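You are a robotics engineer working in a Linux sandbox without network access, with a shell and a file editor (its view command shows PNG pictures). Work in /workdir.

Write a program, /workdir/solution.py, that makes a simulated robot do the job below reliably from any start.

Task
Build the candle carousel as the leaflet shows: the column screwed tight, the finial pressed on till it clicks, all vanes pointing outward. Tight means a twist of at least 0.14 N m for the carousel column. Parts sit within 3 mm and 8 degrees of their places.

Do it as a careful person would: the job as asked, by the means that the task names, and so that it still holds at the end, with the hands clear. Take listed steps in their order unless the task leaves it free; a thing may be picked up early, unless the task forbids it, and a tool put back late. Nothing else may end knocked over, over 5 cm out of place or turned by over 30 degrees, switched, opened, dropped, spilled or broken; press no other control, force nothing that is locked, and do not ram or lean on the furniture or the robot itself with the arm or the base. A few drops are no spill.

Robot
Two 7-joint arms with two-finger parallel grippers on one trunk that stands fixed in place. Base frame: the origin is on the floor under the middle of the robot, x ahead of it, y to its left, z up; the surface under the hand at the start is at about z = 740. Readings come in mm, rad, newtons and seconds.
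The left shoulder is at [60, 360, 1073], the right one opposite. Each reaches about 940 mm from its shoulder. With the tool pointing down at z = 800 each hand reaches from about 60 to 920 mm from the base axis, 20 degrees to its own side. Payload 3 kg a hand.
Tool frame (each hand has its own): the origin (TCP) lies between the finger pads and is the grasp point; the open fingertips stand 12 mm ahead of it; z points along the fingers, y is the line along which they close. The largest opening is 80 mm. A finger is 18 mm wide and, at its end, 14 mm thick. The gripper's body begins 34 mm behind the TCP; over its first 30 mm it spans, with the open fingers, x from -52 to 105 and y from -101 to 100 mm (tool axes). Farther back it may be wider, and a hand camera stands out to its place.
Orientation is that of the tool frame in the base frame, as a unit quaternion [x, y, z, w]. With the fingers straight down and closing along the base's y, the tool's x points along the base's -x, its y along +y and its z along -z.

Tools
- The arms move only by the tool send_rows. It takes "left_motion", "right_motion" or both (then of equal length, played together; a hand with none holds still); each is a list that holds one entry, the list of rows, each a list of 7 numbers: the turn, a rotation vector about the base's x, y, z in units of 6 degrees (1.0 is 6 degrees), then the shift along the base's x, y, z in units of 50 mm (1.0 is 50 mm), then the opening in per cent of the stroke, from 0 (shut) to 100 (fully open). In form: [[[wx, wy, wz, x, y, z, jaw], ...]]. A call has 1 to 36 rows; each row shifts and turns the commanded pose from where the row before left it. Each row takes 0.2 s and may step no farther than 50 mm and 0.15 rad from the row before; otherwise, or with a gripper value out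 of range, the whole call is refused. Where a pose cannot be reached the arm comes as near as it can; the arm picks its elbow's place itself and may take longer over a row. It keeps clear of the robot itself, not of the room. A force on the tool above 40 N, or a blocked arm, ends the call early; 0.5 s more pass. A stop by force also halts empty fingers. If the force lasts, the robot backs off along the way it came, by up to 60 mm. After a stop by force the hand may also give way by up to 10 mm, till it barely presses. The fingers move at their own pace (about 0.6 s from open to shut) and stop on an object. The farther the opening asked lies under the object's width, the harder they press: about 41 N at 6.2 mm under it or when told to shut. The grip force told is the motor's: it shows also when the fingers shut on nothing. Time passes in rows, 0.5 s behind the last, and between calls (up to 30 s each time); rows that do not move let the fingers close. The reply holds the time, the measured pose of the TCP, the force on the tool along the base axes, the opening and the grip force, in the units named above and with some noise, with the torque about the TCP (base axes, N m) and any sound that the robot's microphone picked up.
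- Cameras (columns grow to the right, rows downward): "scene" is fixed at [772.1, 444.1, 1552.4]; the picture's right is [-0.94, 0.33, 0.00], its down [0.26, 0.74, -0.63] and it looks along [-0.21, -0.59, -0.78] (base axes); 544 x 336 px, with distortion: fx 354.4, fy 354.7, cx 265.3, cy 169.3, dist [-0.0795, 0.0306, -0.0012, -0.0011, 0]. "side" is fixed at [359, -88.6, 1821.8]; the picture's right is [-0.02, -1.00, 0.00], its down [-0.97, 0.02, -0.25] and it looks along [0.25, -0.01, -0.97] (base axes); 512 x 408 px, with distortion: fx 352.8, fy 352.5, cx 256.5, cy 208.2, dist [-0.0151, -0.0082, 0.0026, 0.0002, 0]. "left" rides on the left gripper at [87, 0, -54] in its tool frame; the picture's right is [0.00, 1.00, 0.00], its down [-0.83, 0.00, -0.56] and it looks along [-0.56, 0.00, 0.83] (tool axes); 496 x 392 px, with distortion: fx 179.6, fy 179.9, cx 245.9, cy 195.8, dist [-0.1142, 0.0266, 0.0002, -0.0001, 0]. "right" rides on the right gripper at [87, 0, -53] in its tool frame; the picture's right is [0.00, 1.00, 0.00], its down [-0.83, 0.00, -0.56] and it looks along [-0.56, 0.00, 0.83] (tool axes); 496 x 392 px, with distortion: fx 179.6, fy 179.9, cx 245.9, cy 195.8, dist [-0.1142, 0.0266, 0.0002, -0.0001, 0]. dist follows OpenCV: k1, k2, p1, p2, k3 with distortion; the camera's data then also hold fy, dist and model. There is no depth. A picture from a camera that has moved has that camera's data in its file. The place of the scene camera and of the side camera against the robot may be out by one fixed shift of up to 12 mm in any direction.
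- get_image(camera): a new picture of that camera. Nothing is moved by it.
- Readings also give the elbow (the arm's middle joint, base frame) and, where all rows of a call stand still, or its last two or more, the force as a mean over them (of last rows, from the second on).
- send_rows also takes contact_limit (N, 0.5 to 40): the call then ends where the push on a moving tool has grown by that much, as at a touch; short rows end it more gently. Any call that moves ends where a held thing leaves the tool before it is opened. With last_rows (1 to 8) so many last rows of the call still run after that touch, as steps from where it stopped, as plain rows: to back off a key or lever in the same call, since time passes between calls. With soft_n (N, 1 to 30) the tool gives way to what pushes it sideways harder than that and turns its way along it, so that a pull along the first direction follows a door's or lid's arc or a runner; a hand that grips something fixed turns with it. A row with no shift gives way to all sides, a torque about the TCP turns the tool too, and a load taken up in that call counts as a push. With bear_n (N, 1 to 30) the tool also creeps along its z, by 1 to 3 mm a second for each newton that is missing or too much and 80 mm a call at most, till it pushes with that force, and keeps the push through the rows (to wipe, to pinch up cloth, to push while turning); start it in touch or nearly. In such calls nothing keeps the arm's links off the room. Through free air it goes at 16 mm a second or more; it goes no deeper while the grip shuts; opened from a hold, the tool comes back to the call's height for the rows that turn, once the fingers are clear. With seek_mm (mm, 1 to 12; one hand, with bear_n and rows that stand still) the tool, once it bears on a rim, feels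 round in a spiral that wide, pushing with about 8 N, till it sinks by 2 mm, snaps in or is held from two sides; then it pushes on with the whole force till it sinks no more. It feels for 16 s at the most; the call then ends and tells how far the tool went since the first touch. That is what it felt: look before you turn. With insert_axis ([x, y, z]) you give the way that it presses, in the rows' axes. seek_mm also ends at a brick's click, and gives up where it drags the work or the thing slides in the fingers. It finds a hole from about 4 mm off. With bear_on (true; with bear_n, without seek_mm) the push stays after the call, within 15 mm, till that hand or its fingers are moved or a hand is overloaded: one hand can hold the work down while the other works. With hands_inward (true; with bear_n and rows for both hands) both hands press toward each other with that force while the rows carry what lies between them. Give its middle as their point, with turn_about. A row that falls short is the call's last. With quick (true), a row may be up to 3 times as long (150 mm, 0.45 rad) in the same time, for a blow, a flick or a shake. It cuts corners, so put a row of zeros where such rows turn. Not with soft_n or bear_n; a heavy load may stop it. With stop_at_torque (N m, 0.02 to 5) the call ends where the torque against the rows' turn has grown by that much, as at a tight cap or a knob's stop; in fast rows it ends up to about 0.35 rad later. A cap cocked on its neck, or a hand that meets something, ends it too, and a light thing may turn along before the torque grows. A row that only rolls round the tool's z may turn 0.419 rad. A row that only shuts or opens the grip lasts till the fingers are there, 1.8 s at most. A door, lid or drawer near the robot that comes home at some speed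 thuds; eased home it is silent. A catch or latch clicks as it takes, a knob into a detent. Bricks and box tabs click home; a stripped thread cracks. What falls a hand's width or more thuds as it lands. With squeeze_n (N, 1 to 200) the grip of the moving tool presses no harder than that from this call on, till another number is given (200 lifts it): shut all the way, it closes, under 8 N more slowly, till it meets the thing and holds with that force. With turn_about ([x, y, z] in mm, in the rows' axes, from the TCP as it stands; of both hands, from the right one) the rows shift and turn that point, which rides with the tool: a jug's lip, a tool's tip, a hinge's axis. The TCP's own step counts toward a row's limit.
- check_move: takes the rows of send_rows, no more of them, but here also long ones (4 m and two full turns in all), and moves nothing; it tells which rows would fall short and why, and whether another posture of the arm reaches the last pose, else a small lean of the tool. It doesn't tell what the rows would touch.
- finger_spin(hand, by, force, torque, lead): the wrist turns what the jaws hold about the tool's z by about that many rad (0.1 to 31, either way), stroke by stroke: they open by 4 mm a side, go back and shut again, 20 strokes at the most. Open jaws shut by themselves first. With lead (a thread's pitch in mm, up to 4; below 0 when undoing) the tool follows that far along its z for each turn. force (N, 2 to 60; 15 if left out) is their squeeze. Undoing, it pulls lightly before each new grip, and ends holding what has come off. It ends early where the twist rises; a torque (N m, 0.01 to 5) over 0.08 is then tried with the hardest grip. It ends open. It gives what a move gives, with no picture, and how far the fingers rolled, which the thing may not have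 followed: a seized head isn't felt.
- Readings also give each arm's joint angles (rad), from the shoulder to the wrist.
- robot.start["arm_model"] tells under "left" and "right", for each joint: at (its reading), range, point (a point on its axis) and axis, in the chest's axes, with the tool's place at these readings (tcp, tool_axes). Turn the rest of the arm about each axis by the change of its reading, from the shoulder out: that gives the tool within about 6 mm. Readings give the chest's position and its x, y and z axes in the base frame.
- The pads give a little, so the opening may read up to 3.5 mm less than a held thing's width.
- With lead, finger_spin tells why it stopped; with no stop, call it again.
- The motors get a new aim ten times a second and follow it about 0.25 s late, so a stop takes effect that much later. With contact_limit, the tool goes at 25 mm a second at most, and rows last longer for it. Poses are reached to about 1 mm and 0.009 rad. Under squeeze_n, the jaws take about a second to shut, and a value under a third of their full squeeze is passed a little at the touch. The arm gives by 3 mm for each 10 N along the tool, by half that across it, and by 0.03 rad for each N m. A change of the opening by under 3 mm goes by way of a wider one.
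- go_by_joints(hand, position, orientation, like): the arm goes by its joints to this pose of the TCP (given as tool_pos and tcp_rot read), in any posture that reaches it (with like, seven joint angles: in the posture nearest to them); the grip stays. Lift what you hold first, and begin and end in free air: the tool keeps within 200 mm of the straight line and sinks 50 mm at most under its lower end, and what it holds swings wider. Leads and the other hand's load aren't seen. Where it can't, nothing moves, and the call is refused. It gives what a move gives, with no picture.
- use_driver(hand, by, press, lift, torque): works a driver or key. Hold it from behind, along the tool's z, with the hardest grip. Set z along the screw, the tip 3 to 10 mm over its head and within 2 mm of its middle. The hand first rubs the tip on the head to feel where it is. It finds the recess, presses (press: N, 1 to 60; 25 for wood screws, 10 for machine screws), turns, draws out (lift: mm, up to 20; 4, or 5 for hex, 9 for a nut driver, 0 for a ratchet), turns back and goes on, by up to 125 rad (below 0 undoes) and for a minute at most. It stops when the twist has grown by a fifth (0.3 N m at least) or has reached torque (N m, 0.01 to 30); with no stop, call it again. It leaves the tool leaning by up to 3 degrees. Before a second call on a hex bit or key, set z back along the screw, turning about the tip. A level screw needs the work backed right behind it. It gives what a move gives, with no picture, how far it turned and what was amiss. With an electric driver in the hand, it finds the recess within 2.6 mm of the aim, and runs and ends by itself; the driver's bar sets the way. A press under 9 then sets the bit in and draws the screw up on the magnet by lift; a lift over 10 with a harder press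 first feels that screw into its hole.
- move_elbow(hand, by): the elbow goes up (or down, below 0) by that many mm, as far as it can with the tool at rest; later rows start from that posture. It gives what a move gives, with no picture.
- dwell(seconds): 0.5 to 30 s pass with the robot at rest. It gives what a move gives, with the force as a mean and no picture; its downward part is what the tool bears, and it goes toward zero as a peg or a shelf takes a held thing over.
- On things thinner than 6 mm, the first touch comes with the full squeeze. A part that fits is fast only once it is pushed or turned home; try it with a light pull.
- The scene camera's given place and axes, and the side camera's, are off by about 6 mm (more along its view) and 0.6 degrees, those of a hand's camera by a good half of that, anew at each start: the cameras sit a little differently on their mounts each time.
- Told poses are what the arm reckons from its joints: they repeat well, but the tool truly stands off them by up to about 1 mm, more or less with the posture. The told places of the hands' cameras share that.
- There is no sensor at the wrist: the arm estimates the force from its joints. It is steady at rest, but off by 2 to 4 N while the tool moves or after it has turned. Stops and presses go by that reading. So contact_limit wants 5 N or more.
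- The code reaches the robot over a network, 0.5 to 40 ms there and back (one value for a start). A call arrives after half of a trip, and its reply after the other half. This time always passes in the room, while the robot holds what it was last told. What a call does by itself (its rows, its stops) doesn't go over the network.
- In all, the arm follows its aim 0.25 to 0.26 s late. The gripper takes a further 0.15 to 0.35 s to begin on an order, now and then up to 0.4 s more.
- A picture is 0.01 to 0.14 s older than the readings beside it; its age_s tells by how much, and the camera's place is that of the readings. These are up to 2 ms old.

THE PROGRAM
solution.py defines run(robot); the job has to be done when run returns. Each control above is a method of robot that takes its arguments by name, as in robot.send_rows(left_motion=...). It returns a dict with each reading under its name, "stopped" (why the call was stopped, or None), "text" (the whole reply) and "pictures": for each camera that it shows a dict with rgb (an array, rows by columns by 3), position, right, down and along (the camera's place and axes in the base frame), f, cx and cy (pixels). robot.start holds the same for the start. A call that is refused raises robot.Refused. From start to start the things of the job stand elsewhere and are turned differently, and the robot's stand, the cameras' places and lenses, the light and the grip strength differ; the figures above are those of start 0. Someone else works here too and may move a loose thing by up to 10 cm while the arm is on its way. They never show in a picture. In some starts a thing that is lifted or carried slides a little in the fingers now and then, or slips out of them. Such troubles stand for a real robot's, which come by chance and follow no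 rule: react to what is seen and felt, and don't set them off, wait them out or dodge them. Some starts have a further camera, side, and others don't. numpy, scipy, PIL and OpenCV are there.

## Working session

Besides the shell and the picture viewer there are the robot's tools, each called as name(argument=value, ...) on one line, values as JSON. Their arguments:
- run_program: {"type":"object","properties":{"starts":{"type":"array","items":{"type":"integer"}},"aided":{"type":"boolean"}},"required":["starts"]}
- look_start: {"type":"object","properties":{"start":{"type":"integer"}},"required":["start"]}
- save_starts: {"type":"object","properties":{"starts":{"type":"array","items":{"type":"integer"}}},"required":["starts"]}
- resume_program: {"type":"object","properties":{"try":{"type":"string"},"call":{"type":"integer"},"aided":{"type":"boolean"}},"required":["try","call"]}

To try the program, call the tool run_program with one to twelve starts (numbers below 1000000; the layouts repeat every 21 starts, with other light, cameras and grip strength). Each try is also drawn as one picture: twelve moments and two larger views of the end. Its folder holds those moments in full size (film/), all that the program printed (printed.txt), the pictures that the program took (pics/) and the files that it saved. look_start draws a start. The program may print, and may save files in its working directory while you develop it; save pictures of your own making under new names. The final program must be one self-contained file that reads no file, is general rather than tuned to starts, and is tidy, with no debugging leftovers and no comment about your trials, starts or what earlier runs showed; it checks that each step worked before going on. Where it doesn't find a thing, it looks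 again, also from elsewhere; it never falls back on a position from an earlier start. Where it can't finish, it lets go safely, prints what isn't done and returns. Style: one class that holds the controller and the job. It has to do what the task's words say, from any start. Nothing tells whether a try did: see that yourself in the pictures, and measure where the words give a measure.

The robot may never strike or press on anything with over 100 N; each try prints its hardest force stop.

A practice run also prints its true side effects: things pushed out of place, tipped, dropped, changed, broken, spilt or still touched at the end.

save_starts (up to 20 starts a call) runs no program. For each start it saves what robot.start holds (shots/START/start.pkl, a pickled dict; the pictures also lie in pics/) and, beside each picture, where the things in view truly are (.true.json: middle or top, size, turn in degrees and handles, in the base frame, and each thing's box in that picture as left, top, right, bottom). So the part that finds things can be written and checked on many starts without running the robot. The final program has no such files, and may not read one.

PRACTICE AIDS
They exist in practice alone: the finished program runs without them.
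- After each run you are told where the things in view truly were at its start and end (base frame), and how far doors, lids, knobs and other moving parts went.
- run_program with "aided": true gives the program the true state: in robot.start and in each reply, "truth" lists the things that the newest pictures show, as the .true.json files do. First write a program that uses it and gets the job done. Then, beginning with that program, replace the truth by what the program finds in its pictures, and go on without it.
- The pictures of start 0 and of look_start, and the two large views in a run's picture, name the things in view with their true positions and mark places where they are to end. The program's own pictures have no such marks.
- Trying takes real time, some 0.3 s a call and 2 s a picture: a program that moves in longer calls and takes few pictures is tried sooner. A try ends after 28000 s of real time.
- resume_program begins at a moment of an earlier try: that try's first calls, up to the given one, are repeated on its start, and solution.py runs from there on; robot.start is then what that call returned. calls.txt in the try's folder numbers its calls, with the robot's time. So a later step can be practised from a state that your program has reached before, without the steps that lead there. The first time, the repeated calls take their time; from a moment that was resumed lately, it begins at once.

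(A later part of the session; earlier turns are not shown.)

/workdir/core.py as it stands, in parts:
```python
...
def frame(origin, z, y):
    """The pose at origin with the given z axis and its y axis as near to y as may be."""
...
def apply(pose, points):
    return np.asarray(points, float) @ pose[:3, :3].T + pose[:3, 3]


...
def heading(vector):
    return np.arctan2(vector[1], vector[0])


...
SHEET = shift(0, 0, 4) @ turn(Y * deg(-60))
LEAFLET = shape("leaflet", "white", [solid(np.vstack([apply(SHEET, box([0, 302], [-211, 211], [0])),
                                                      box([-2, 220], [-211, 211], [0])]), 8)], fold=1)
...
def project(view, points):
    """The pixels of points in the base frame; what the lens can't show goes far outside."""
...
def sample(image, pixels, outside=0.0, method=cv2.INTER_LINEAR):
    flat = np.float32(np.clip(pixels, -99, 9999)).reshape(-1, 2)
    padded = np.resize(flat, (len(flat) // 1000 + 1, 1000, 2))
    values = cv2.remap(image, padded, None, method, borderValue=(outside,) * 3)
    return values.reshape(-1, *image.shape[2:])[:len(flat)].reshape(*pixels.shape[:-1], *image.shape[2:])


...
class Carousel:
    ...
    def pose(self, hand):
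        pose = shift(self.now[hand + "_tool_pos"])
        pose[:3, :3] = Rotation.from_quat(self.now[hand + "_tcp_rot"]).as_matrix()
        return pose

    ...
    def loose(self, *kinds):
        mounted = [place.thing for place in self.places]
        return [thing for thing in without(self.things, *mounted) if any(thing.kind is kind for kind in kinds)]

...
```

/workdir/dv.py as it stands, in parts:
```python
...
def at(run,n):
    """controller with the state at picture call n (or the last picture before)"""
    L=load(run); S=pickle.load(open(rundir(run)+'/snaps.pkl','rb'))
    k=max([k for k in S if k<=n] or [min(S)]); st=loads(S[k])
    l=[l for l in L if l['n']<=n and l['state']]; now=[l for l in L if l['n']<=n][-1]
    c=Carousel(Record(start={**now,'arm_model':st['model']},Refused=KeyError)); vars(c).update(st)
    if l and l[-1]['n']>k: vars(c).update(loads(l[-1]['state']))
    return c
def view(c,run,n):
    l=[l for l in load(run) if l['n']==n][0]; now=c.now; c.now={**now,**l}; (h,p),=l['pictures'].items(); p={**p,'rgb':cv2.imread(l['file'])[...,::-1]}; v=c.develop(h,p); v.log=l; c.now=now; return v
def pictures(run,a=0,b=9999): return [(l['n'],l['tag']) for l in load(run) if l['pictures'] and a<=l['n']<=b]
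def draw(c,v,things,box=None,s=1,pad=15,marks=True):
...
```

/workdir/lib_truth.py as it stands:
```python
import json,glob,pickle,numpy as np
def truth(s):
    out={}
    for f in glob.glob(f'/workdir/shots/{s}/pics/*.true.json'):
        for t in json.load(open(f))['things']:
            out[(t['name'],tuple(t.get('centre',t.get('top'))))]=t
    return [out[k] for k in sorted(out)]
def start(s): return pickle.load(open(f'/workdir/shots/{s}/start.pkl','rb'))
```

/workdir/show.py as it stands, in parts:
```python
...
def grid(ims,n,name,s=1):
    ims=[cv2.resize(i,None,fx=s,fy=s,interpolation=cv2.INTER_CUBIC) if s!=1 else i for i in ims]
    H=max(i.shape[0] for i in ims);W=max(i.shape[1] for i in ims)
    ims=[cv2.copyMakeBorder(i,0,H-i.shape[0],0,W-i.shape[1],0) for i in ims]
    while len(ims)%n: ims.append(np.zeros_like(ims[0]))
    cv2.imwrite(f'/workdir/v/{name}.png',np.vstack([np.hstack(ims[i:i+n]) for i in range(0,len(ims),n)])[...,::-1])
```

```bash
cd /workdir && cat src/60_job* src/90_run*
```

```text
    # --------------------------------------------------------------------- job

    def list_places(self):
        """The leaflet's steps: which kind of part goes where on which other."""
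        def add(kind, on, offset):
            self.places.append(Record(kind=kind, on=on, offset=offset, thing=None))
            return self.places[-1]

        for holder in [add(HOLDER, self.base, recess) for recess in RECESSES]:
            add(TEALIGHT, holder, shift(0, 0, 2))
        column = add(COLUMN, self.base, shift(0, 0, BASE_TOP))
        hub = add(HUB, column, shift(0, 0, 117) @ turn(Z * deg(30)))
        add(FINIAL, hub, shift(0, 0, 36))
        for slot in SLOTS:
            add(VANE, hub, slot)

    def seat(self, place):
        return place.on.thing.pose @ place.offset

    def next_place(self):
        """The next empty place; for a vane the slot that points most to the left of the right arm's way."""
        empty = [place for place in self.places if not place.thing]
        if empty and empty[0].kind is VANE:
            way = bearing(heading(self.base.thing.pose[:3, 3] - self.shoulder("right")) + deg(120))
            return max(empty, key=lambda place: self.seat(place)[:3, 0] @ way)
        return empty[0] if empty else None

    def seating(self, hand, place, hold, width):
        """The best way for a hand with this hold on a part to bring it to its place, or None."""
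        options, kind = [], place.kind
        for yaw in np.linspace(0, 2 * np.pi, kind.fold or 18, endpoint=False):
            tool = self.seat(place) @ shift(0, 0, SEATS[kind.name].stop + 2) @ turn(Z * yaw) @ hold
            options.append(Record(yaw=yaw, tool=tool, hover=shift(0, 0, 50) @ tool, opening=width + 10, cost=0))
        beside = self.riders(place.on.thing) if kind is VANE else []
        return self.choose(hand, options, self.obstacles(hand, *beside, *self.loose(kind), alone=True))

    def passes(self, hand, kind, hold, width, role):
        """The roles by which the hands must take a part over in turn before it can be mounted, or None."""
        if kind is VANE and hand == "right":
            roles = [] if stands_in_hand(hold) else ["blade", "top"] if role != "blade" else None
        elif kind is VANE:
            roles = ["top"] if role == "blade" else None
        else:
            roles = [] if role == "top" or kind is FINIAL else ["top"]
        return None if roles and not fitting(kind, hold, width, roles[0]) else roles

    def plan_pick(self, hand, thing, place, *more):
        """The best grasp of a part from which the hands can go on to mount it, or None."""
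        costs = {}

        def further(option):
            grasp = option.grasp
            if grasp.family not in costs:
                roles = self.passes(hand, thing.kind, grasp.pose, grasp.width, grasp.role)
                if roles == [] and thing.kind is not VANE:
                    seating = self.seating(hand, place, grasp.pose, grasp.width)
                    costs[grasp.family] = seating and seating.total
                else:
                    costs[grasp.family] = None if roles is None else len(roles) / 2
            return costs[grasp.family]

        roles = {"left": ["blade"], "right": ["top", "ends"]}[hand] if thing.kind is VANE else ["top", "side", "bottom"]
        grasps = [grasp for grasp in thing.kind.grasps if grasp.role in roles and grasp.square
                  and (thing.kind is not COLUMN or grasp.cost == 0)]
        points = np.vstack([self.obstacles(hand, alone=True), *more])
        return self.choose(hand, self.grasp_options(thing, grasps), points, further)

    def make_room(self):
        """Set aside the vanes that the finished carousel would shut in."""
        finished = apply(self.base.thing.pose, FINISHED.skin)
        for thing in self.loose(VANE):
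            if not self.plan_pick("right", thing, None, finished):
                if thing.score < SURE and not self.search(thing):
                    self.things = without(self.things, thing)
                elif not self.plan_pick("right", thing, None, finished):
                    self.set_aside(thing)

    def fetch(self, thing, place):
        """Get a part into a hand so that it can go to its place; returns that hand."""
        plans = [(hand, plan) for hand in HANDS if (plan := self.plan_pick(hand, thing, place))]
        if not plans:
            self.set_aside(thing)
            raise RuntimeError(f"the {thing.kind.name} had to be laid elsewhere first")
        hand, plan = min(plans, key=lambda pair: pair[1].total)
        self.pick(hand, thing, plan)
        roles = self.passes(hand, thing.kind, thing.hold, plan.grasp.width, plan.grasp.role)
        if roles is None:
            raise RuntimeError(f"the {thing.kind.name} sits awkwardly in the fingers")
        for role in roles:
            self.pass_on(hand, role)
            hand = OTHER[hand]
        self.park(OTHER[hand])
        return hand

    def is_seated(self, thing, place, loosely=False):
        """Whether a part is in its place, or loosely so: in it, but maybe not down. The column needn't be tight."""
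        off = inverse(self.seat(place)) @ thing.pose
        gap, angle = (4, deg(14)) if loosely else (2.5, deg(7))
        high = SEATS[thing.kind.name].entry if loosely else 8 if thing.kind is COLUMN else gap
        turned = thing.kind is VANE and off[0, 0] < np.cos(angle)
        return norm(off[:2, 3]) < gap and -gap < off[2, 3] < high and off[2, 2] > np.cos(angle) and not turned

    def insert(self, hand, place):
        """Bring the held part over its place, measure both, and lower it in; after a miss, feel beside."""
        thing, parent, seat = self.held[hand], place.on.thing, SEATS[place.kind.name]
        option = self.seating(hand, place, thing.hold, thing.grasp.width)
        if not option:
            raise RuntimeError(f"the {thing.kind.name} can't be brought to its place")
        self.travel(hand, option.hover, option.joints)
        aside = 0 if thing.kind is VANE else -30
        views = self.glance(hand, (aside, 35, 0), (aside, -35, 0))
        self.check_hold(hand)
        if thing.kind is VANE and not stands_in_hand(thing.hold):
            raise RuntimeError("the vane has slid too far in the fingers")
        if thing.kind is VANE:
            self.orient(parent, views, most=18)
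        self.locate(parent, views, ROCKING if parent.kind is HUB or parent.kind is COLUMN else RESTING)
        axes = frame(np.zeros(3), Z, option.tool[:3, 1])[:3, :2]

        def goal(height, probe=(0, 0)):
            return shift(axes @ probe) @ self.seat(place) @ shift(0, 0, height) @ turn(Z * option.yaw) @ thing.hold

        def height():
            return apply(inverse(self.seat(place)), thing.pose[:3, 3])[2]

        self.line(hand, goal(50))
        self.line(hand, goal(seat.entry + 14), 60, contact_limit=8)
        self.sounds, misses, clear = "", [], seat.entry + 4
        while len(misses) < 10:
            probe = likeliest(misses)
            self.settle(hand, goal(clear, probe), 25)
            for force in (seat.force, seat.force + 5):
                self.line(hand, goal(seat.stop - 1 - force / 3, probe), 12, contact_limit=force)
                self.check_hold(hand)
                done = height() < seat.stop + 3 or height() > seat.entry - 4.5
                if "snap" in self.sounds if thing.kind is FINIAL else done:
                    break
            if height() < seat.inside or "snap" in self.sounds:
                return
            misses.append(difference(goal(height()), self.pose(hand))[0] @ axes)
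            clear = max(seat.entry + 4, height() + 5)
            self.line(hand, shift(0, 0, clear + 1 - height()) @ self.pose(hand), 25)
            self.check_hold(hand)
        self.line(hand, goal(50), 60)
        raise RuntimeError(f"the {thing.kind.name} doesn't go into its place")

    def roll(self, hand, angle, step, **options):
        count = int(np.ceil(abs(angle) / step))
        return count > 0 and self.rows(hand, [(self.aim[hand][:3, 2] * angle / count, np.zeros(3))] * count, **options)

    def screw(self, hand, place, free):
        """Turn the gripped column down until it is tight; for the first free rad it surely runs freely.

        The hand presses so that the base stays. When the column is home, the twist grows until the fingers slip and
        sink on it or the base turns along; either takes well over the twist that is asked for.
        """
        base, (low, high) = self.base.thing, self.model[hand]["range"][6]
        sense = np.sign(self.forward(hand, self.joints(hand))[2][6] @ self.aim[hand][:3, 2])

        def room(way):
            joint = self.joints(hand)[6]
            return max(0.0, (high - joint if way * sense > 0 else joint - low) - 0.5)

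        def press(depth):
            self.line(hand, shift(0, 0, self.pose(hand)[2, 3] - self.aim[hand][2, 3] - depth) @ self.aim[hand], 20)

        stalls = 0
        for _ in range(12):
            self.grip(hand, 0, squeeze=30)
            press(3.5 if free > 4 else 6)
            if free > 0.4:
                start = room(1)
                self.roll(hand, min(start, free), 0.25, stop_at_torque=0.4)
                free -= start - room(1)
            else:
                level, yaw = self.pose(hand)[2, 3], heading(base.pose[:3, 0])
                sunk = dragged = False
                while room(1) > 0.3 and not (sunk or dragged):
                    self.roll(hand, 0.3, 0.15)
                    level -= 0.3 * PITCH
                    self.orient(base, [self.look(hand)], most=24)
                    sunk, dragged = level - self.pose(hand)[2, 3] > 2, wrap(yaw - heading(base.pose[:3, 0])) > deg(7)
                stalls = stalls + sunk + 2 * dragged
            press(0)
            self.tight = stalls > 1
            if self.tight:
                return
            self.grip(hand, 40)
            self.roll(hand, -min(room(-1), 5.0), 0.41)
            self.glimpse(base, [self.look(hand)], RESTING)
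            middle = apply(self.seat(place), (112 + max(0, free + 5) * PITCH) * Z)
            self.settle(hand, shift(middle - self.aim[hand][:3, 3]) @ self.aim[hand], 20)
        raise RuntimeError("the column doesn't get tight")

    def regrip(self, thing):
        """Grip a part that stands in its place, in order to drive it home; returns the hand."""
        grasps = [grasp for grasp in thing.kind.grasps if grasp.role.startswith("top") and grasp.cost <= (thing.kind is VANE)]
        for hand in sorted(HANDS, key=lambda hand: norm(thing.pose[:3, 3] - self.shoulder(hand))):
            option = self.choose(hand, self.grasp_options(thing, grasps), self.obstacles(hand, alone=True))
            if option:
                self.park(OTHER[hand])
                self.take(hand, thing, option)
                self.held[hand] = None
                return hand
        raise RuntimeError(f"no hand gets at the {thing.kind.name}")

    def index_hub(self, hand, place):
        """With the vane just put in, turn the hub on by a slot and to the leaflet's angle, and let it come to rest."""
        hub, centre = place.on.thing, place.on.thing.pose[:3, 3]
        angle = wrap(heading(self.base.thing.pose[:3, 0]) + deg(30) - heading(hub.pose[:3, 0]), deg(60))
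        angle -= deg(60) if self.next_place() else 0
        self.line(hand, shift(0, 0, self.pose(hand)[2, 3] + 1 - self.aim[hand][2, 3]) @ self.aim[hand], 20)
        turns = [shift(centre) @ turn(Z * part) @ shift(-centre) for part in np.linspace(0, angle, 3 + int(abs(angle) / 0.1))]
        poses = [part @ self.aim[hand] for part in turns]
        self.rows(hand, [difference(*pair)[::-1] for pair in zip(poses, poses[1:])])
        self.shove(hub, turns[-1] @ hub.pose)
        self.grip(hand, self.opening(hand) + 4)
        self.call("dwell", seconds=2)

    def confirm(self, hand, place):
        """Let go of a part and see that it sits in its place; otherwise it counts as loose again."""
        self.let_go(hand, 2 if place.kind is VANE else 5)
        thing, parent, views = place.thing, place.on.thing, self.glance(hand, (-25, 35, 0))
        if place.kind is VANE:
            self.orient(parent, views, most=24)
        else:
            self.glimpse(parent if place.kind is FINIAL else self.base.thing, views, RESTING)
        if not self.sits(place, views, UPRIGHT if place.kind is COLUMN else ROCKING):
            self.vacate(place)
            raise RuntimeError(f"the {thing.kind.name} doesn't sit in its place")
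        if place.kind is COLUMN:
            self.tight = self.tight and thing.pose[2, 3] - self.seat(place)[2, 3] < 1.5

    def mount(self, place):
        """Put a part in this place, or go on with one that has got into a place already."""
        if place.kind is HUB and not self.tight:
            hand = self.regrip(place.on.thing)
            self.screw(hand, place.on, free=0)
            return self.confirm(hand, place.on)
        thing = self.next_part(place.kind)
        for entered in self.places:
            if entered.kind is thing.kind and not entered.thing and self.is_seated(thing, entered, loosely=True):
                if self.is_seated(thing, entered):
                    return self.occupy(entered, thing)
                if thing.kind is VANE or thing.kind is FINIAL:
                    hand = self.regrip(thing)
                    self.line(hand, shift(0, 0, -15) @ self.aim[hand], 12, contact_limit=SEATS[thing.kind.name].force + 5)
                    self.occupy(entered, thing)
                    return self.confirm(hand, entered)
        hand = self.fetch(thing, place)
        self.insert(hand, place)
        self.held[hand] = None
        self.occupy(place, thing)
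        if place.kind is COLUMN:
            self.screw(hand, place, free=18)
        if place.kind is VANE:
            self.index_hub(hand, place)
        return self.confirm(hand, place)

    def occupy(self, place, thing):
        place.thing, thing.pose, thing.tumbled, thing.score = thing, self.seat(place), False, 1.0

    def recover(self):
        """Free both hands after a setback."""
        for hand in HANDS:
            if not self.held[hand] and self.busy[hand]:
                self.let_go(hand, 4)
        for hand in HANDS:
            if self.held[hand]:
                self.line(hand, shift(0, 0, 15) @ self.aim[hand], 40)
                self.put_down(hand)

    def work(self):
        """Go on with the job from whatever state it is in."""
        self.recover()
        if not self.base.thing:
            self.survey()
        if any(part.score < PLAUSIBLE for part in [self.base.thing] + self.riders(self.base.thing)):
            self.find_carousel()
        if not any(place.thing for place in self.places) and self.streak < 3:
            self.make_room()
        while place := self.next_place():
            self.mount(place)
            self.streak = 0
        if not self.audit():
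            raise RuntimeError("not all parts are seen in their places")

    def build(self):
        for hand in HANDS:
            self.calibrate(hand, self.develop(hand, self.robot.start["pictures"][hand]))
        self.list_places()
        for _ in range(SETBACKS):
            try:
                self.work()
                break
            except (RuntimeError, self.robot.Refused) as setback:
                print(f"Setback: {setback}.")
                self.streak += 1
        self.withdraw()
        undone = [place.kind.name for place in self.places if not place.thing] + ["tightening"] * (not self.tight)
        print("Not done: " + ", ".join(undone) + "." if undone else "The carousel is built.")

    def withdraw(self):
        """Leave both hands empty and clear of the work, as far as that can be."""
        for step in (self.recover, *(functools.partial(self.park, hand) for hand in HANDS)):
            try:
                step()
            except (RuntimeError, self.robot.Refused) as setback:
                print(f"Setback: {setback}.")


def run(robot):
    Carousel(robot).build()
```

```bash
cd /workdir && cat dev2.py mk.py dv.py ed.py tr.sh build.sh; ls; nproc; free -g
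```

```text
import pickle, time, traceback, io, base64, zlib
np.set_printoptions(precision=1, suppress=True, linewidth=200)
KINDS = {k.name: k for k in (BASE, HOLDER, TEALIGHT, COLUMN, HUB, FINIAL, VANE, RACK, LEAFLET)}
NAMES={'base':'carousel base','holder':'tealight holder','tealight':'tall tealight','hub':'vane hub','column':'carousel column','finial':'red finial','vane':'blue vane'}
CENTRE={'base':(0,0,18),'holder':(0,0,6.5),'tealight':(0,0,9.5),'hub':(0,0,22),'column':(0,0,70.5),'finial':(0,0,18.5),'vane':(30.5,0,20)}
class _P(pickle.Pickler):
    def persistent_id(s, o): return o.name if isinstance(o, Record) and hasattr(o, 'solids') and hasattr(o, 'name') else None
class _U(pickle.Unpickler):
    def persistent_load(s, n): return KINDS[n]
def dumps(o): b = io.BytesIO(); _P(b).dump(o); return b.getvalue()
def loads(b): return _U(io.BytesIO(b)).load()
STATE = ('aim','jaw','camera','held','things','places','clutter','table','base','tight','model','busy','streak')
RESUME = None
class Dev(Carousel):
    def __init__(s, robot):
        s.log=[]; s.n=0; s.depth=0; s.out=open('trace.txt','w'); s.t0=time.time(); s.snaps={}; s.stack=[]
        if RESUME:
            s.n, blob = RESUME; st = loads(zlib.decompress(base64.b64decode(blob))); robot.start['arm_model'] = st['model']
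        super().__init__(robot)
        if RESUME: vars(s).update(st)
    def say(s,*a): print('%4d %4.0f '%(s.n,s.now['clock'])+' '*s.depth+' '.join(map(str,a)),file=s.out,flush=True)
    def snap(s): return dumps({k:getattr(s,k) for k in STATE if hasattr(s,k)})
    def call(s, control, **a):
        r=super().call(control, **a); s.n+=1
        pics={c:{**p,'rgb':None} for c,p in r['pictures'].items()} if control=='get_image' else {}
        s.log.append({**{k:v for k,v in r.items() if k!='text'},'n':s.n,'tag':'/'.join(s.stack) if pics else None,'control':control,'args':a,'pictures':pics,
                      'state':dumps({k:getattr(s,k) for k in STATE if k not in('clutter','table','model') and hasattr(s,k)}) if pics else None})
        if r['stopped'] or r.get('heard'):
            h=a.get('hand') or ('left' if 'left_motion' in a else 'right')
            s.say('!',control,(r['stopped'] or '')[:90],r.get('heard') or '',s.pose(h)[:3,3],'F',r[h+'_ft_force'])
        return r
    def terr(s,t):
        C=[x for x in s.now.get('truth',[]) if x['name']==NAMES.get(t.kind.name)]
        if not C: return ''
        p=apply(t.pose,CENTRE[t.kind.name]); x=min(C,key=lambda x:norm(p-x['centre']))
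        return 'err %s tilt %.0f/%s'%(p-x['centre'],np.degrees(np.arccos(np.clip(t.pose[2,2],-1,1))),x.get('tilt'))
    def glimpse(s,t,views,slack):
        b=apply(t.pose,t.kind.middle); r=super().glimpse(t,views,slack)
        s.say('locate' if r else 'MISSED',t.kind.name,len(views),'%.2f/%.2f'%(s.judge(t,views).score,s.judge(t,views[-1:]).score),'moved',apply(t.pose,t.kind.middle)-b,s.terr(t)); return r
    def roll(s,h,angle,*a,**k):
        z=s.pose(h)[2,3]; r=super().roll(h,angle,*a,**k)
        if angle>0: s.say('rolled %.1f z %.1f %+.1f'%(angle,s.pose(h)[2,3],s.pose(h)[2,3]-z),'F',s.now[h+'_ft_force'][2],'tz %.2f'%s.twist(h),[(x['centre'][2],x['yaw']) for x in s.now.get('truth',[]) if 'carousel' in x['name']])
        return r
    def look(s,h): s.last=super().look(h); return s.last
    def check_hold(s,h):
        t=s.held[h]
        try: super().check_hold(h)
        finally:
            view=s.last
            o=inverse(t.grasp.pose)@t.hold
            s.say('hold',h,'%.2f'%s.judge(t,[view]).score,'op',s.opening(h),'off',o[:3,3],np.degrees(difference(np.eye(4),o)[1]),s.terr(t))
    def calibrate(s,*a):
        if not RESUME: super().calibrate(*a)
    def list_places(s):
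        if not RESUME: super().list_places()
    def make_room(s):
        if not RESUME: super().make_room()
    def save(s): pickle.dump(s.log,open('log.pkl','wb')); pickle.dump(s.snaps,open('snaps.pkl','wb'))
def _brief(x):
    if isinstance(x,str): return x
    if isinstance(x,Record) and hasattr(x,'grasp') and hasattr(x,'tool'): return '%s%s'%(x.grasp.family[:5],'%.1f'%x.total)
    if isinstance(x,Record) and hasattr(x,'kind'): return x.kind.name+(str(apply(x.pose,x.kind.middle).round().astype(int)) if hasattr(x,'pose') else '')
    return ''
def _trace(name):
    inner=getattr(Dev,name)
    def f(s,*a,**k):
        if name=='mount': s.snaps[s.n]=s.snap(); s.save()
        s.say(name,*map(_brief,a)); s.depth+=1; s.stack.append(name)
        try:
            if name=='mount' and STOP(s,a[0]): raise KeyboardInterrupt
            r=inner(s,*a,**k)
            if name=='survey': s.say(*['%s %.2f%s'%(_brief(t),t.score,'T'*getattr(t,'tumbled',0)) for t in s.things if t.score<.7 or t.kind is VANE])
            if name=='search': s.say('->',_brief(a[0]),r and len(r),'T'*a[0].tumbled,'%.2f'%a[0].score,s.terr(a[0]))
            return r
        except RuntimeError as e:
            if not hasattr(e,'told'): e.told=1; s.say('SETBACK',e)
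            raise
        finally: s.depth-=1; s.stack.pop()
    setattr(Dev,name,f)
for _n in 'survey make_room mount search find_carousel take put_down set_aside pass_on insert screw regrip index_hub confirm audit'.split(): _trace(_n)
_settle=Dev.settle
def _s(s,h,goal,*a):
    _settle(s,h,goal,*a); s.say('settled',difference(s.pose(h),goal)[0])
Dev.settle=_s
_line=Dev.line
def _l(s,h,goal,*a,**k):
    r=_line(s,h,goal,*a,**k)
    if 'contact_limit' in k and s.stack[-1:]==['insert'] and a and a[0]<20: s.say('pressed',r,'short',difference(goal,s.pose(h))[0],'z %.1f'%s.held[h].pose[2,3],'F',s.now[h+'_ft_force'])
    return r
Dev.line=_l
def STOP(s,place): return False
def run(robot):
    s=Dev(robot)
    try: s.build()
    except KeyboardInterrupt: print('stopped as planned')
    except Exception: print(traceback.format_exc()[-1200:])
    s.say('end, wall %.0f'%(time.time()-s.t0)); s.snaps[s.n]=s.snap(); s.save()
"""mk.py [-r RUN CALL] [-s 'stop expr'] [-n setbacks] [extra.py]: dev build"""
import sys,os,pickle,glob,base64,zlib
os.system('cd /workdir; cat src/[0-8]*.py > core.py')
a=sys.argv[1:]; out=open('/workdir/core.py').read()+open('/workdir/dev2.py').read()
while a:
    x=a.pop(0)
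    if x=='-r':
        run,n=a.pop(0),int(a.pop(0)); S=pickle.load(open(sorted(glob.glob(f'/workdir/runs/{run}*/snaps.pkl'),key=len)[0],'rb'))
        out+='RESUME=(%d,%r)\n'%(n,base64.b64encode(zlib.compress(S[n])))
    elif x=='-s': out+='def STOP(s,place): return %s\n'%a.pop(0)
    elif x=='-n': out+='SETBACKS=%s\n'%a.pop(0)
    else: out+=open(x).read()
open('/workdir/solution.py','w').write(out); compile(out,'s','exec')
"""dev viewer: state-restoring access to logged pictures"""
import sys,importlib
exec(open('/workdir/core.py').read()+open('/workdir/dev2.py').read().split('class Dev')[0])
import glob
from show import grid
from lib_truth import truth,start
np.set_printoptions(precision=2, suppress=True, linewidth=170)
def rundir(run): return sorted(glob.glob(f'/workdir/runs/{run}*/log.pkl'),key=len)[0][:-8]
_L={}
def load(run):
    if run not in _L:
        _L[run]=pickle.load(open(rundir(run)+'/log.pkl','rb')); now={}
        for i,l in enumerate(_L[run]): now=_L[run][i]={**now,**l}
        files=sorted(glob.glob(rundir(run)+'/pics/*.png'),key=lambda f:int(f.split('/')[-1].split('_')[0]))
        for l,f in zip([l for l in _L[run] if l['pictures']][::-1],files[::-1]): l['file']=f
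    return _L[run]
def at(run,n):
    """controller with the state at picture call n (or the last picture before)"""
    L=load(run); S=pickle.load(open(rundir(run)+'/snaps.pkl','rb'))
    k=max([k for k in S if k<=n] or [min(S)]); st=loads(S[k])
    l=[l for l in L if l['n']<=n and l['state']]; now=[l for l in L if l['n']<=n][-1]
    c=Carousel(Record(start={**now,'arm_model':st['model']},Refused=KeyError)); vars(c).update(st)
    if l and l[-1]['n']>k: vars(c).update(loads(l[-1]['state']))
    return c
def view(c,run,n):
    l=[l for l in load(run) if l['n']==n][0]; now=c.now; c.now={**now,**l}; (h,p),=l['pictures'].items(); p={**p,'rgb':cv2.imread(l['file'])[...,::-1]}; v=c.develop(h,p); v.log=l; c.now=now; return v
def pictures(run,a=0,b=9999): return [(l['n'],l['tag']) for l in load(run) if l['pictures'] and a<=l['n']<=b]
def draw(c,v,things,box=None,s=1,pad=15,marks=True):
    E=[c.edges(t,v) for t in things]; uv=np.vstack([e.pixels for e in E]+[np.zeros((0,2))]); ol=np.concatenate([e.outline for e in E]+[np.zeros(0,bool)])
    if box is None: box=[0,0,496,392]
    elif isinstance(box,int):
        m=np.clip(project(v,apply(things[0].pose,things[0].kind.middle)),box,[496-box,392-box]).astype(int); box=[*(m-box),*(m+box)]
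    im=cv2.resize(np.uint8(v.rgb*255)[box[1]:box[3],box[0]:box[2]],None,fx=s,fy=s,interpolation=cv2.INTER_CUBIC)
    if marks:
      for p,o in zip((uv-box[:2]+.5)*s-.5,ol): cv2.circle(im,tuple(np.round(p*16).astype(int).tolist()),9 if s<2 else 13,(0,255,0) if o else (255,0,255),-1,cv2.LINE_AA,4)
    return im
def near(c,kind,p): return min([t for t in c.things if t.kind is kind],key=lambda t:norm(t.pose[:2,3]-p[:2]))
def err(t,T):
    p=apply(t.pose,CENTRE[t.kind.name]); C=[x for x in T if x['name']==NAMES.get(t.kind.name)]
    if not C: return p,None
    x=min(C,key=lambda x:norm(p-x['centre'])); return p-x['centre'],x
"""tiny edit helper: R(file, old, new); F(file, name, newtext) replaces a whole def"""
import re,glob
def _p(f): return glob.glob(f'/workdir/src/{f}*')[0] if f[0].isdigit() else '/workdir/'+f
def R(f,old,new,n=1):
    p=_p(f); s=open(p).read(); assert s.count(old)>=1 and (n is None or s.count(old)==n),(f,old[:60],s.count(old)); open(p,'w').write(s.replace(old,new))
def F(f,name,new):
    p=_p(f); s=open(p).read(); m=re.search(r'^( *)def %s\('%name,s,re.M); ind=m.group(1)
    e=re.compile(r'\n+(?=^ {0,%d}[^ \n])'%len(ind),re.M).search(s,m.end()); end=e.start() if e else len(s.rstrip())
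    open(p,'w').write(s[:m.start()]+new.strip('\n')+s[end:] if new else s[:m.start()]+s[end:].lstrip('\n'))
#!/bin/bash
# tr.sh run [grep pattern]: compact trace
for r in $(ls -d runs/$1/ 2>/dev/null || ls -d runs/$1*/); do echo "== $r"; sed -e 's/stopped in row \([0-9]*\) (\(left\|right\) hand): /r\1 /' -e 's/the force on the tool changed by as much as was asked.*  \[/TOUCH [/' -e 's/\([^ ]\)  */\1 /g' -e 's/\[ /[/g' $r/trace.txt | grep -v TOUCH | grep -E "${2:-.}" | cut -c1-${3:-170}; done
#!/bin/bash
cd /workdir; cat src/[0-8]*.py > core.py
if [ -n "$1" ]; then cat core.py dev.py "$@" > solution.py; else cat core.py src/9*.py > solution.py; fi
python3 -m py_compile solution.py
__pycache__
a.py
bak
build.sh
c1.py
cal.pkl
core.py
dev.py
dev2.py
dv.py
e1.py
e10.py
e11.py
e12.py
e2.py
e3.py
e4.py
e5.py
e6.py
e7.py
e8.py
e9.py
ed.py
lib_truth.py
m1.py
m2.py
m3.py
m4.py
m5.py
m6.py
m7.py
m8.py
mk.py
mont.py
o1.txt
off.py
p1.py
p2.py
p3.py
pics
q.py
q2.py
q3.py
runs
shots
show.py
solution.py
src
start0
t1.py
t2.py
t3.py
t4.py
t4s.sh
t5.py
t6.py
t7.py
tr.sh
v
vlib.py
x_noroom.py
x_vanes.py
xh.py
xlib.py
2
               total        used        free      shared  buff/cache   available
Mem:               3           0           3           0           0           3
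Swap:              0           0           0
```

```bash
cd /workdir && ./build.sh && cat > a.py <<'E'
from dv import *
for s in range(21):
    T=truth(s)
    if s==0: print(sorted({x['name'] for x in T}))
    print(s,[(x['name'][:8],np.round(x.get('centre',x.get('top'))).astype(int).tolist(),x.get('yaw'),x.get('size')) for x in T if 'leaf' in x['name'] or 'rack' in x['name'] or 'instr' in x['name']], [np.round(x['centre'][:2]).astype(int).tolist() for x in T if x['name']=='carousel base'])
print(pictures('021_start4',0,40))
E
python3 a.py; cat off.py | head -40
```

```text
['blue vane', 'carousel base', 'carousel column', 'red finial', 'tall tealight', 'tealight holder', 'vane hub']
0 [] [[587, -150]]
1 [] [[637, -150]]
2 [] [[654, -204]]
3 [] [[587, -150]]
4 [] [[687, -200]]
5 [] [[640, -269]]
6 [] [[574, -138]]
7 [] [[632, -201]]
8 [] [[774, -52]]
9 [] [[587, -150]]
10 [] [[590, -205]]
11 [] [[594, -188]]
12 [] [[652, -123]]
13 [] [[575, -144]]
14 [] [[509, -170]]
15 [] [[607, -179]]
16 [] [[648, -134]]
17 [] [[583, -195]]
18 [] [[663, -253]]
19 [] [[687, -150]]
20 [] [[634, -243]]
[(3, 'survey'), (5, 'survey'), (8, 'survey'), (10, 'survey'), (12, 'survey'), (14, 'survey'), (16, 'survey'), (20, 'make_room/set_aside/take'), (24, 'make_room/set_aside/take'), (35, 'make_room/search'), (37, 'make_room/search'), (39, 'make_room/search')]
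from core import *
import pickle,glob,time
from show import grid
from lib_truth import truth,start
np.set_printoptions(precision=2, suppress=True, linewidth=170)
NAMES={'base':'carousel base','holder':'tealight holder','tealight':'tall tealight','hub':'vane hub','column':'carousel column','finial':'red finial','vane':'blue vane'}
CENTRE={'base':(0,0,18),'holder':(0,0,6.5),'tealight':(0,0,9.5),'hub':(0,0,22),'column':(0,0,70.5),'finial':(0,0,18.5),'vane':(30.5,0,20),'rack':(0,0,8)}
def load(run): return pickle.load(open(sorted(glob.glob(f'/workdir/runs/{run}*/log.pkl'),key=len)[0],'rb'))
def boot(s):
    st=start(s); c=Carousel(Record(start=st))
    for h in HANDS: c.calibrate(h,c.develop(h,st['pictures'][h]))
    return c
def views(c,L,tag,cam=None):
    V=[]
    for l in L:
        if l['tag']==tag:
            for h,p in l['pictures'].items():
                if h in HANDS and cam in(None,h): c.now={**c.now,**l}; V.append(c.develop(h,p)); V[-1].log=l
    return V
def draw(c,v,things,box=None,s=1,pad=15):
    E=[c.edges(t,v) for t in things]; uv=np.vstack([e.pixels for e in E]+[np.zeros((0,2))]); ol=np.concatenate([e.outline for e in E]+[np.zeros(0,bool)])
    if box is None: box=[0,0,496,330]
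    elif box=='auto': box=[*np.maximum(uv.min(0)-pad,0).astype(int),*(uv.max(0)+pad).astype(int)] if len(uv) else [0,0,50,50]
    elif isinstance(box,int):
        m=np.clip(project(v,apply(things[0].pose,things[0].kind.middle)),box,[496-box,392-box]).astype(int); box=[*(m-box),*(m+box)]
    im=cv2.resize(np.uint8(v.rgb*255)[box[1]:box[3],box[0]:box[2]],None,fx=s,fy=s,interpolation=cv2.INTER_CUBIC)
    for p,o in zip((uv-box[:2]+.5)*s-.5,ol): cv2.circle(im,tuple(np.round(p*16).astype(int).tolist()),9 if s<2 else 13,(0,255,0) if o else (255,0,255),-1,cv2.LINE_AA,4)
    return im
def err(t,T):
    p=apply(t.pose,CENTRE[t.kind.name]); C=[x for x in T if x['name']==NAMES.get(t.kind.name)]
    if not C: return p,None
    x=min(C,key=lambda x:norm(p-x['centre'])); return p-x['centre'],x
```

```bash
cd /workdir && cat > a.py <<'E'
from dv import *
ims=[]
for s in (4,12):
    run=f'021_start{s}'; c=at(run,17)
    for n,_ in pictures(run,0,17):
        v=view(c,run,n); ims.append(draw(c,v,c.loose(LEAFLET),[0,0,496,330]))
    ims.append(cv2.resize(start(s)['pictures']['scene']['rgb'],(496,330)))
grid(ims,'a',4)
E
python3 a.py; cat show.py
```

```text
import sys,pickle,cv2,numpy as np,glob
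def pics(run,tag=None):
    L=pickle.load(open(sorted(glob.glob(f'/workdir/runs/{run}*/log.pkl'),key=len)[0],'rb'))
    return [(l,c,p) for l in L for c,p in l.get('pictures',{}).items() if (l['tag'] is not None and (tag is None or l['tag']==tag))]
def grid(ims,n,name,s=1):
    ims=[cv2.resize(i,None,fx=s,fy=s,interpolation=cv2.INTER_CUBIC) if s!=1 else i for i in ims]
    H=max(i.shape[0] for i in ims);W=max(i.shape[1] for i in ims)
    ims=[cv2.copyMakeBorder(i,0,H-i.shape[0],0,W-i.shape[1],0) for i in ims]
    while len(ims)%n: ims.append(np.zeros_like(ims[0]))
    cv2.imwrite(f'/workdir/v/{name}.png',np.vstack([np.hstack(ims[i:i+n]) for i in range(0,len(ims),n)])[...,::-1])Traceback (most recent call last):
  File "/workdir/a.py", line 8, in <module>
    grid(ims,'a',4)
    ~~~~^^^^^^^^^^^
  File "/workdir/show.py", line 9, in grid
    while len(ims)%n: ims.append(np.zeros_like(ims[0]))
          ~~~~~~~~^~
TypeError: unsupported operand type(s) for %: 'int' and 'str'
```

View /workdir/v/a.png

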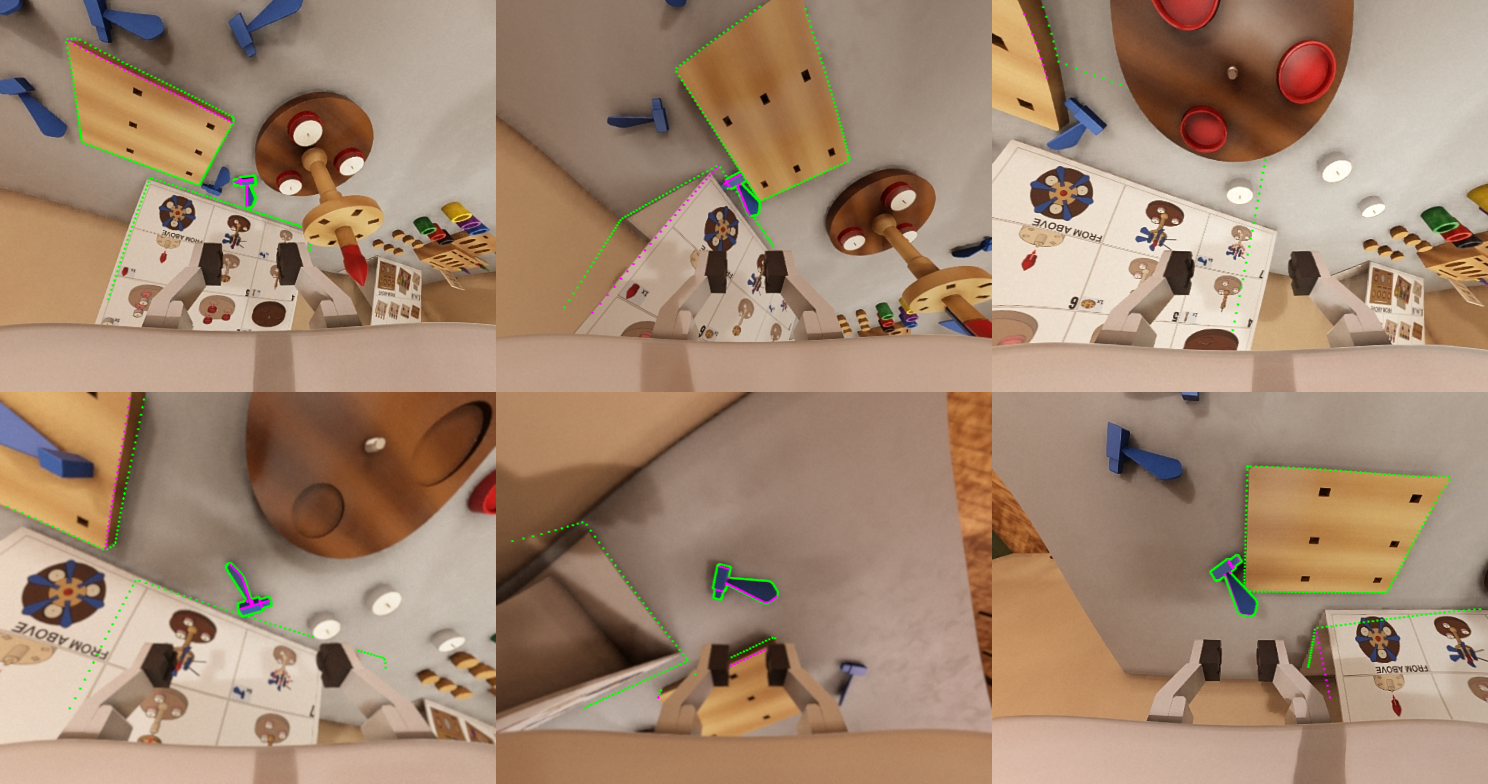

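```bash
cd /workdir && sed -i "s/grid(ims,'a',4)/grid(ims,4,'a')/" a.py && python3 a.py
```

```text
(no output)
```

View /workdir/v/a.png

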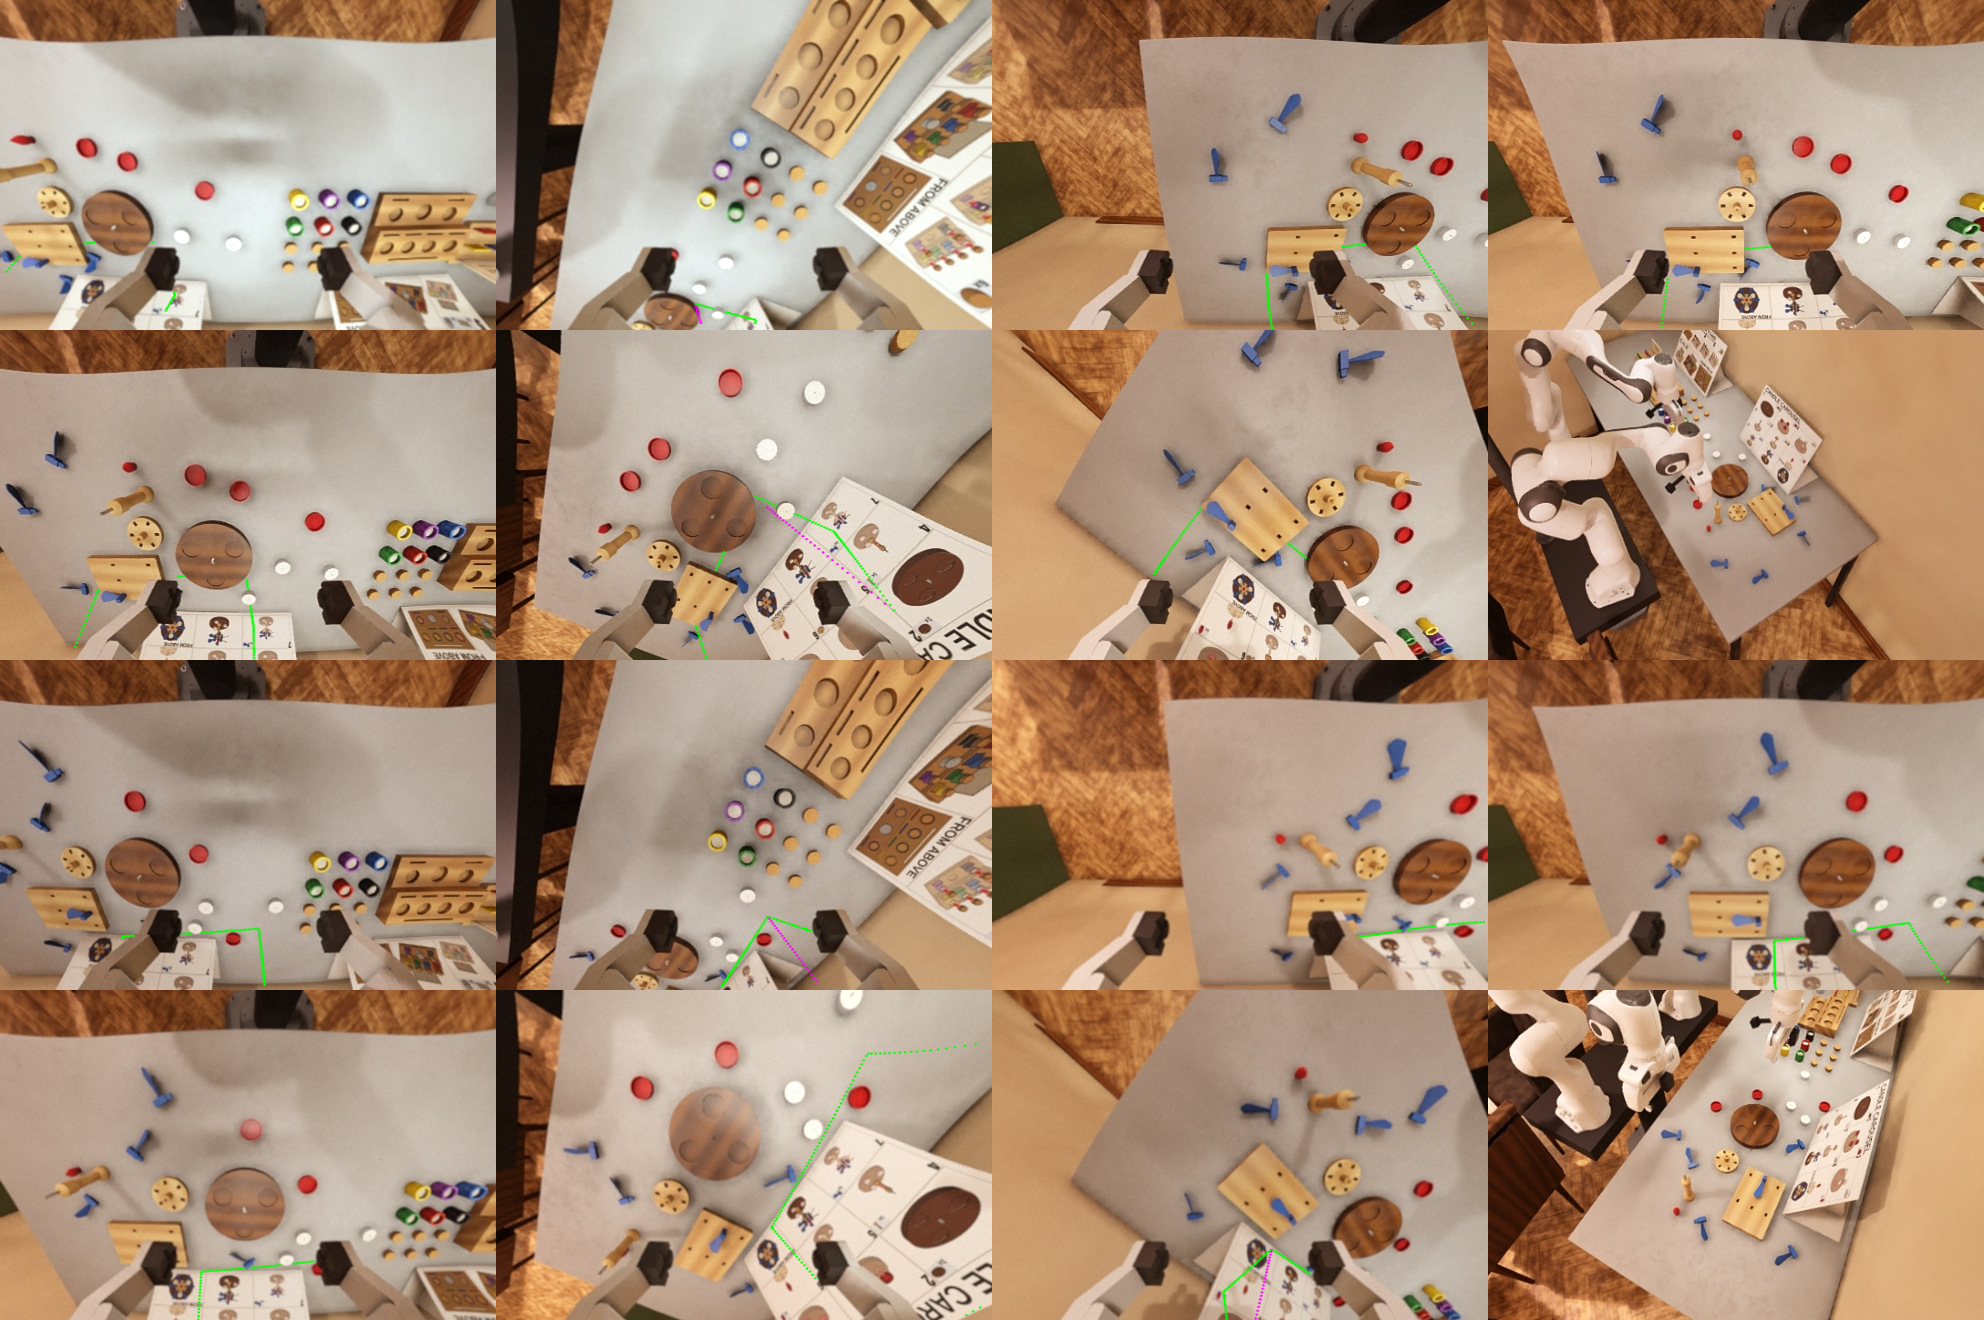

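```bash
cd /workdir && cat > a.py <<'E'
from dv import *
ims=[]
for s in (0,1,2,13):
    run=f'021_start{s}'; c=at(run,17); L=c.loose(LEAFLET)[0]
    print(s,L.pose[:3,3],np.degrees(heading(L.pose[:3,0])),L.score)
    P=pictures(run,0,17)
    g=np.mgrid[330:-30:-1,250:-250:-1]
    pts=apply(L.pose@SHEET,np.dstack([g[0],g[1],0*g[0]]))
    for n,_ in P[5:7]:
        v=view(c,run,n); im=np.uint8(255*np.clip(sample(v.rgb,project(v,pts)),0,1)).copy()
        cv2.rectangle(im,(39,28),(461,330),(0,255,0)); ims.append(im)
    p=start(s)['pictures']['scene']
    v=Record(pose=frame(p['position'],p['along'],p['down']),dist=p['dist'],focal=np.array([p['f'],p['fy']]),centre=np.array([p['cx'],p['cy']]))
    im=sample(p['rgb'],project(v,pts)).copy(); cv2.rectangle(im,(39,28),(461,330),(0,255,0)); ims.append(im)
grid(ims,3,'a')
E
python3 a.py
```

```text
0 [ 774.15 -153.61  740.  ] -1.2870657743899092 0.43133655
1 [ 832.83 -162.41  740.  ] 1.9563248254806782 0.3646909
2 [ 871.98 -181.11  740.  ] 1.1170849956428883 0.39465734
13 [ 774.24 -151.13  740.  ] -0.9476975345976542 0.46278986
```

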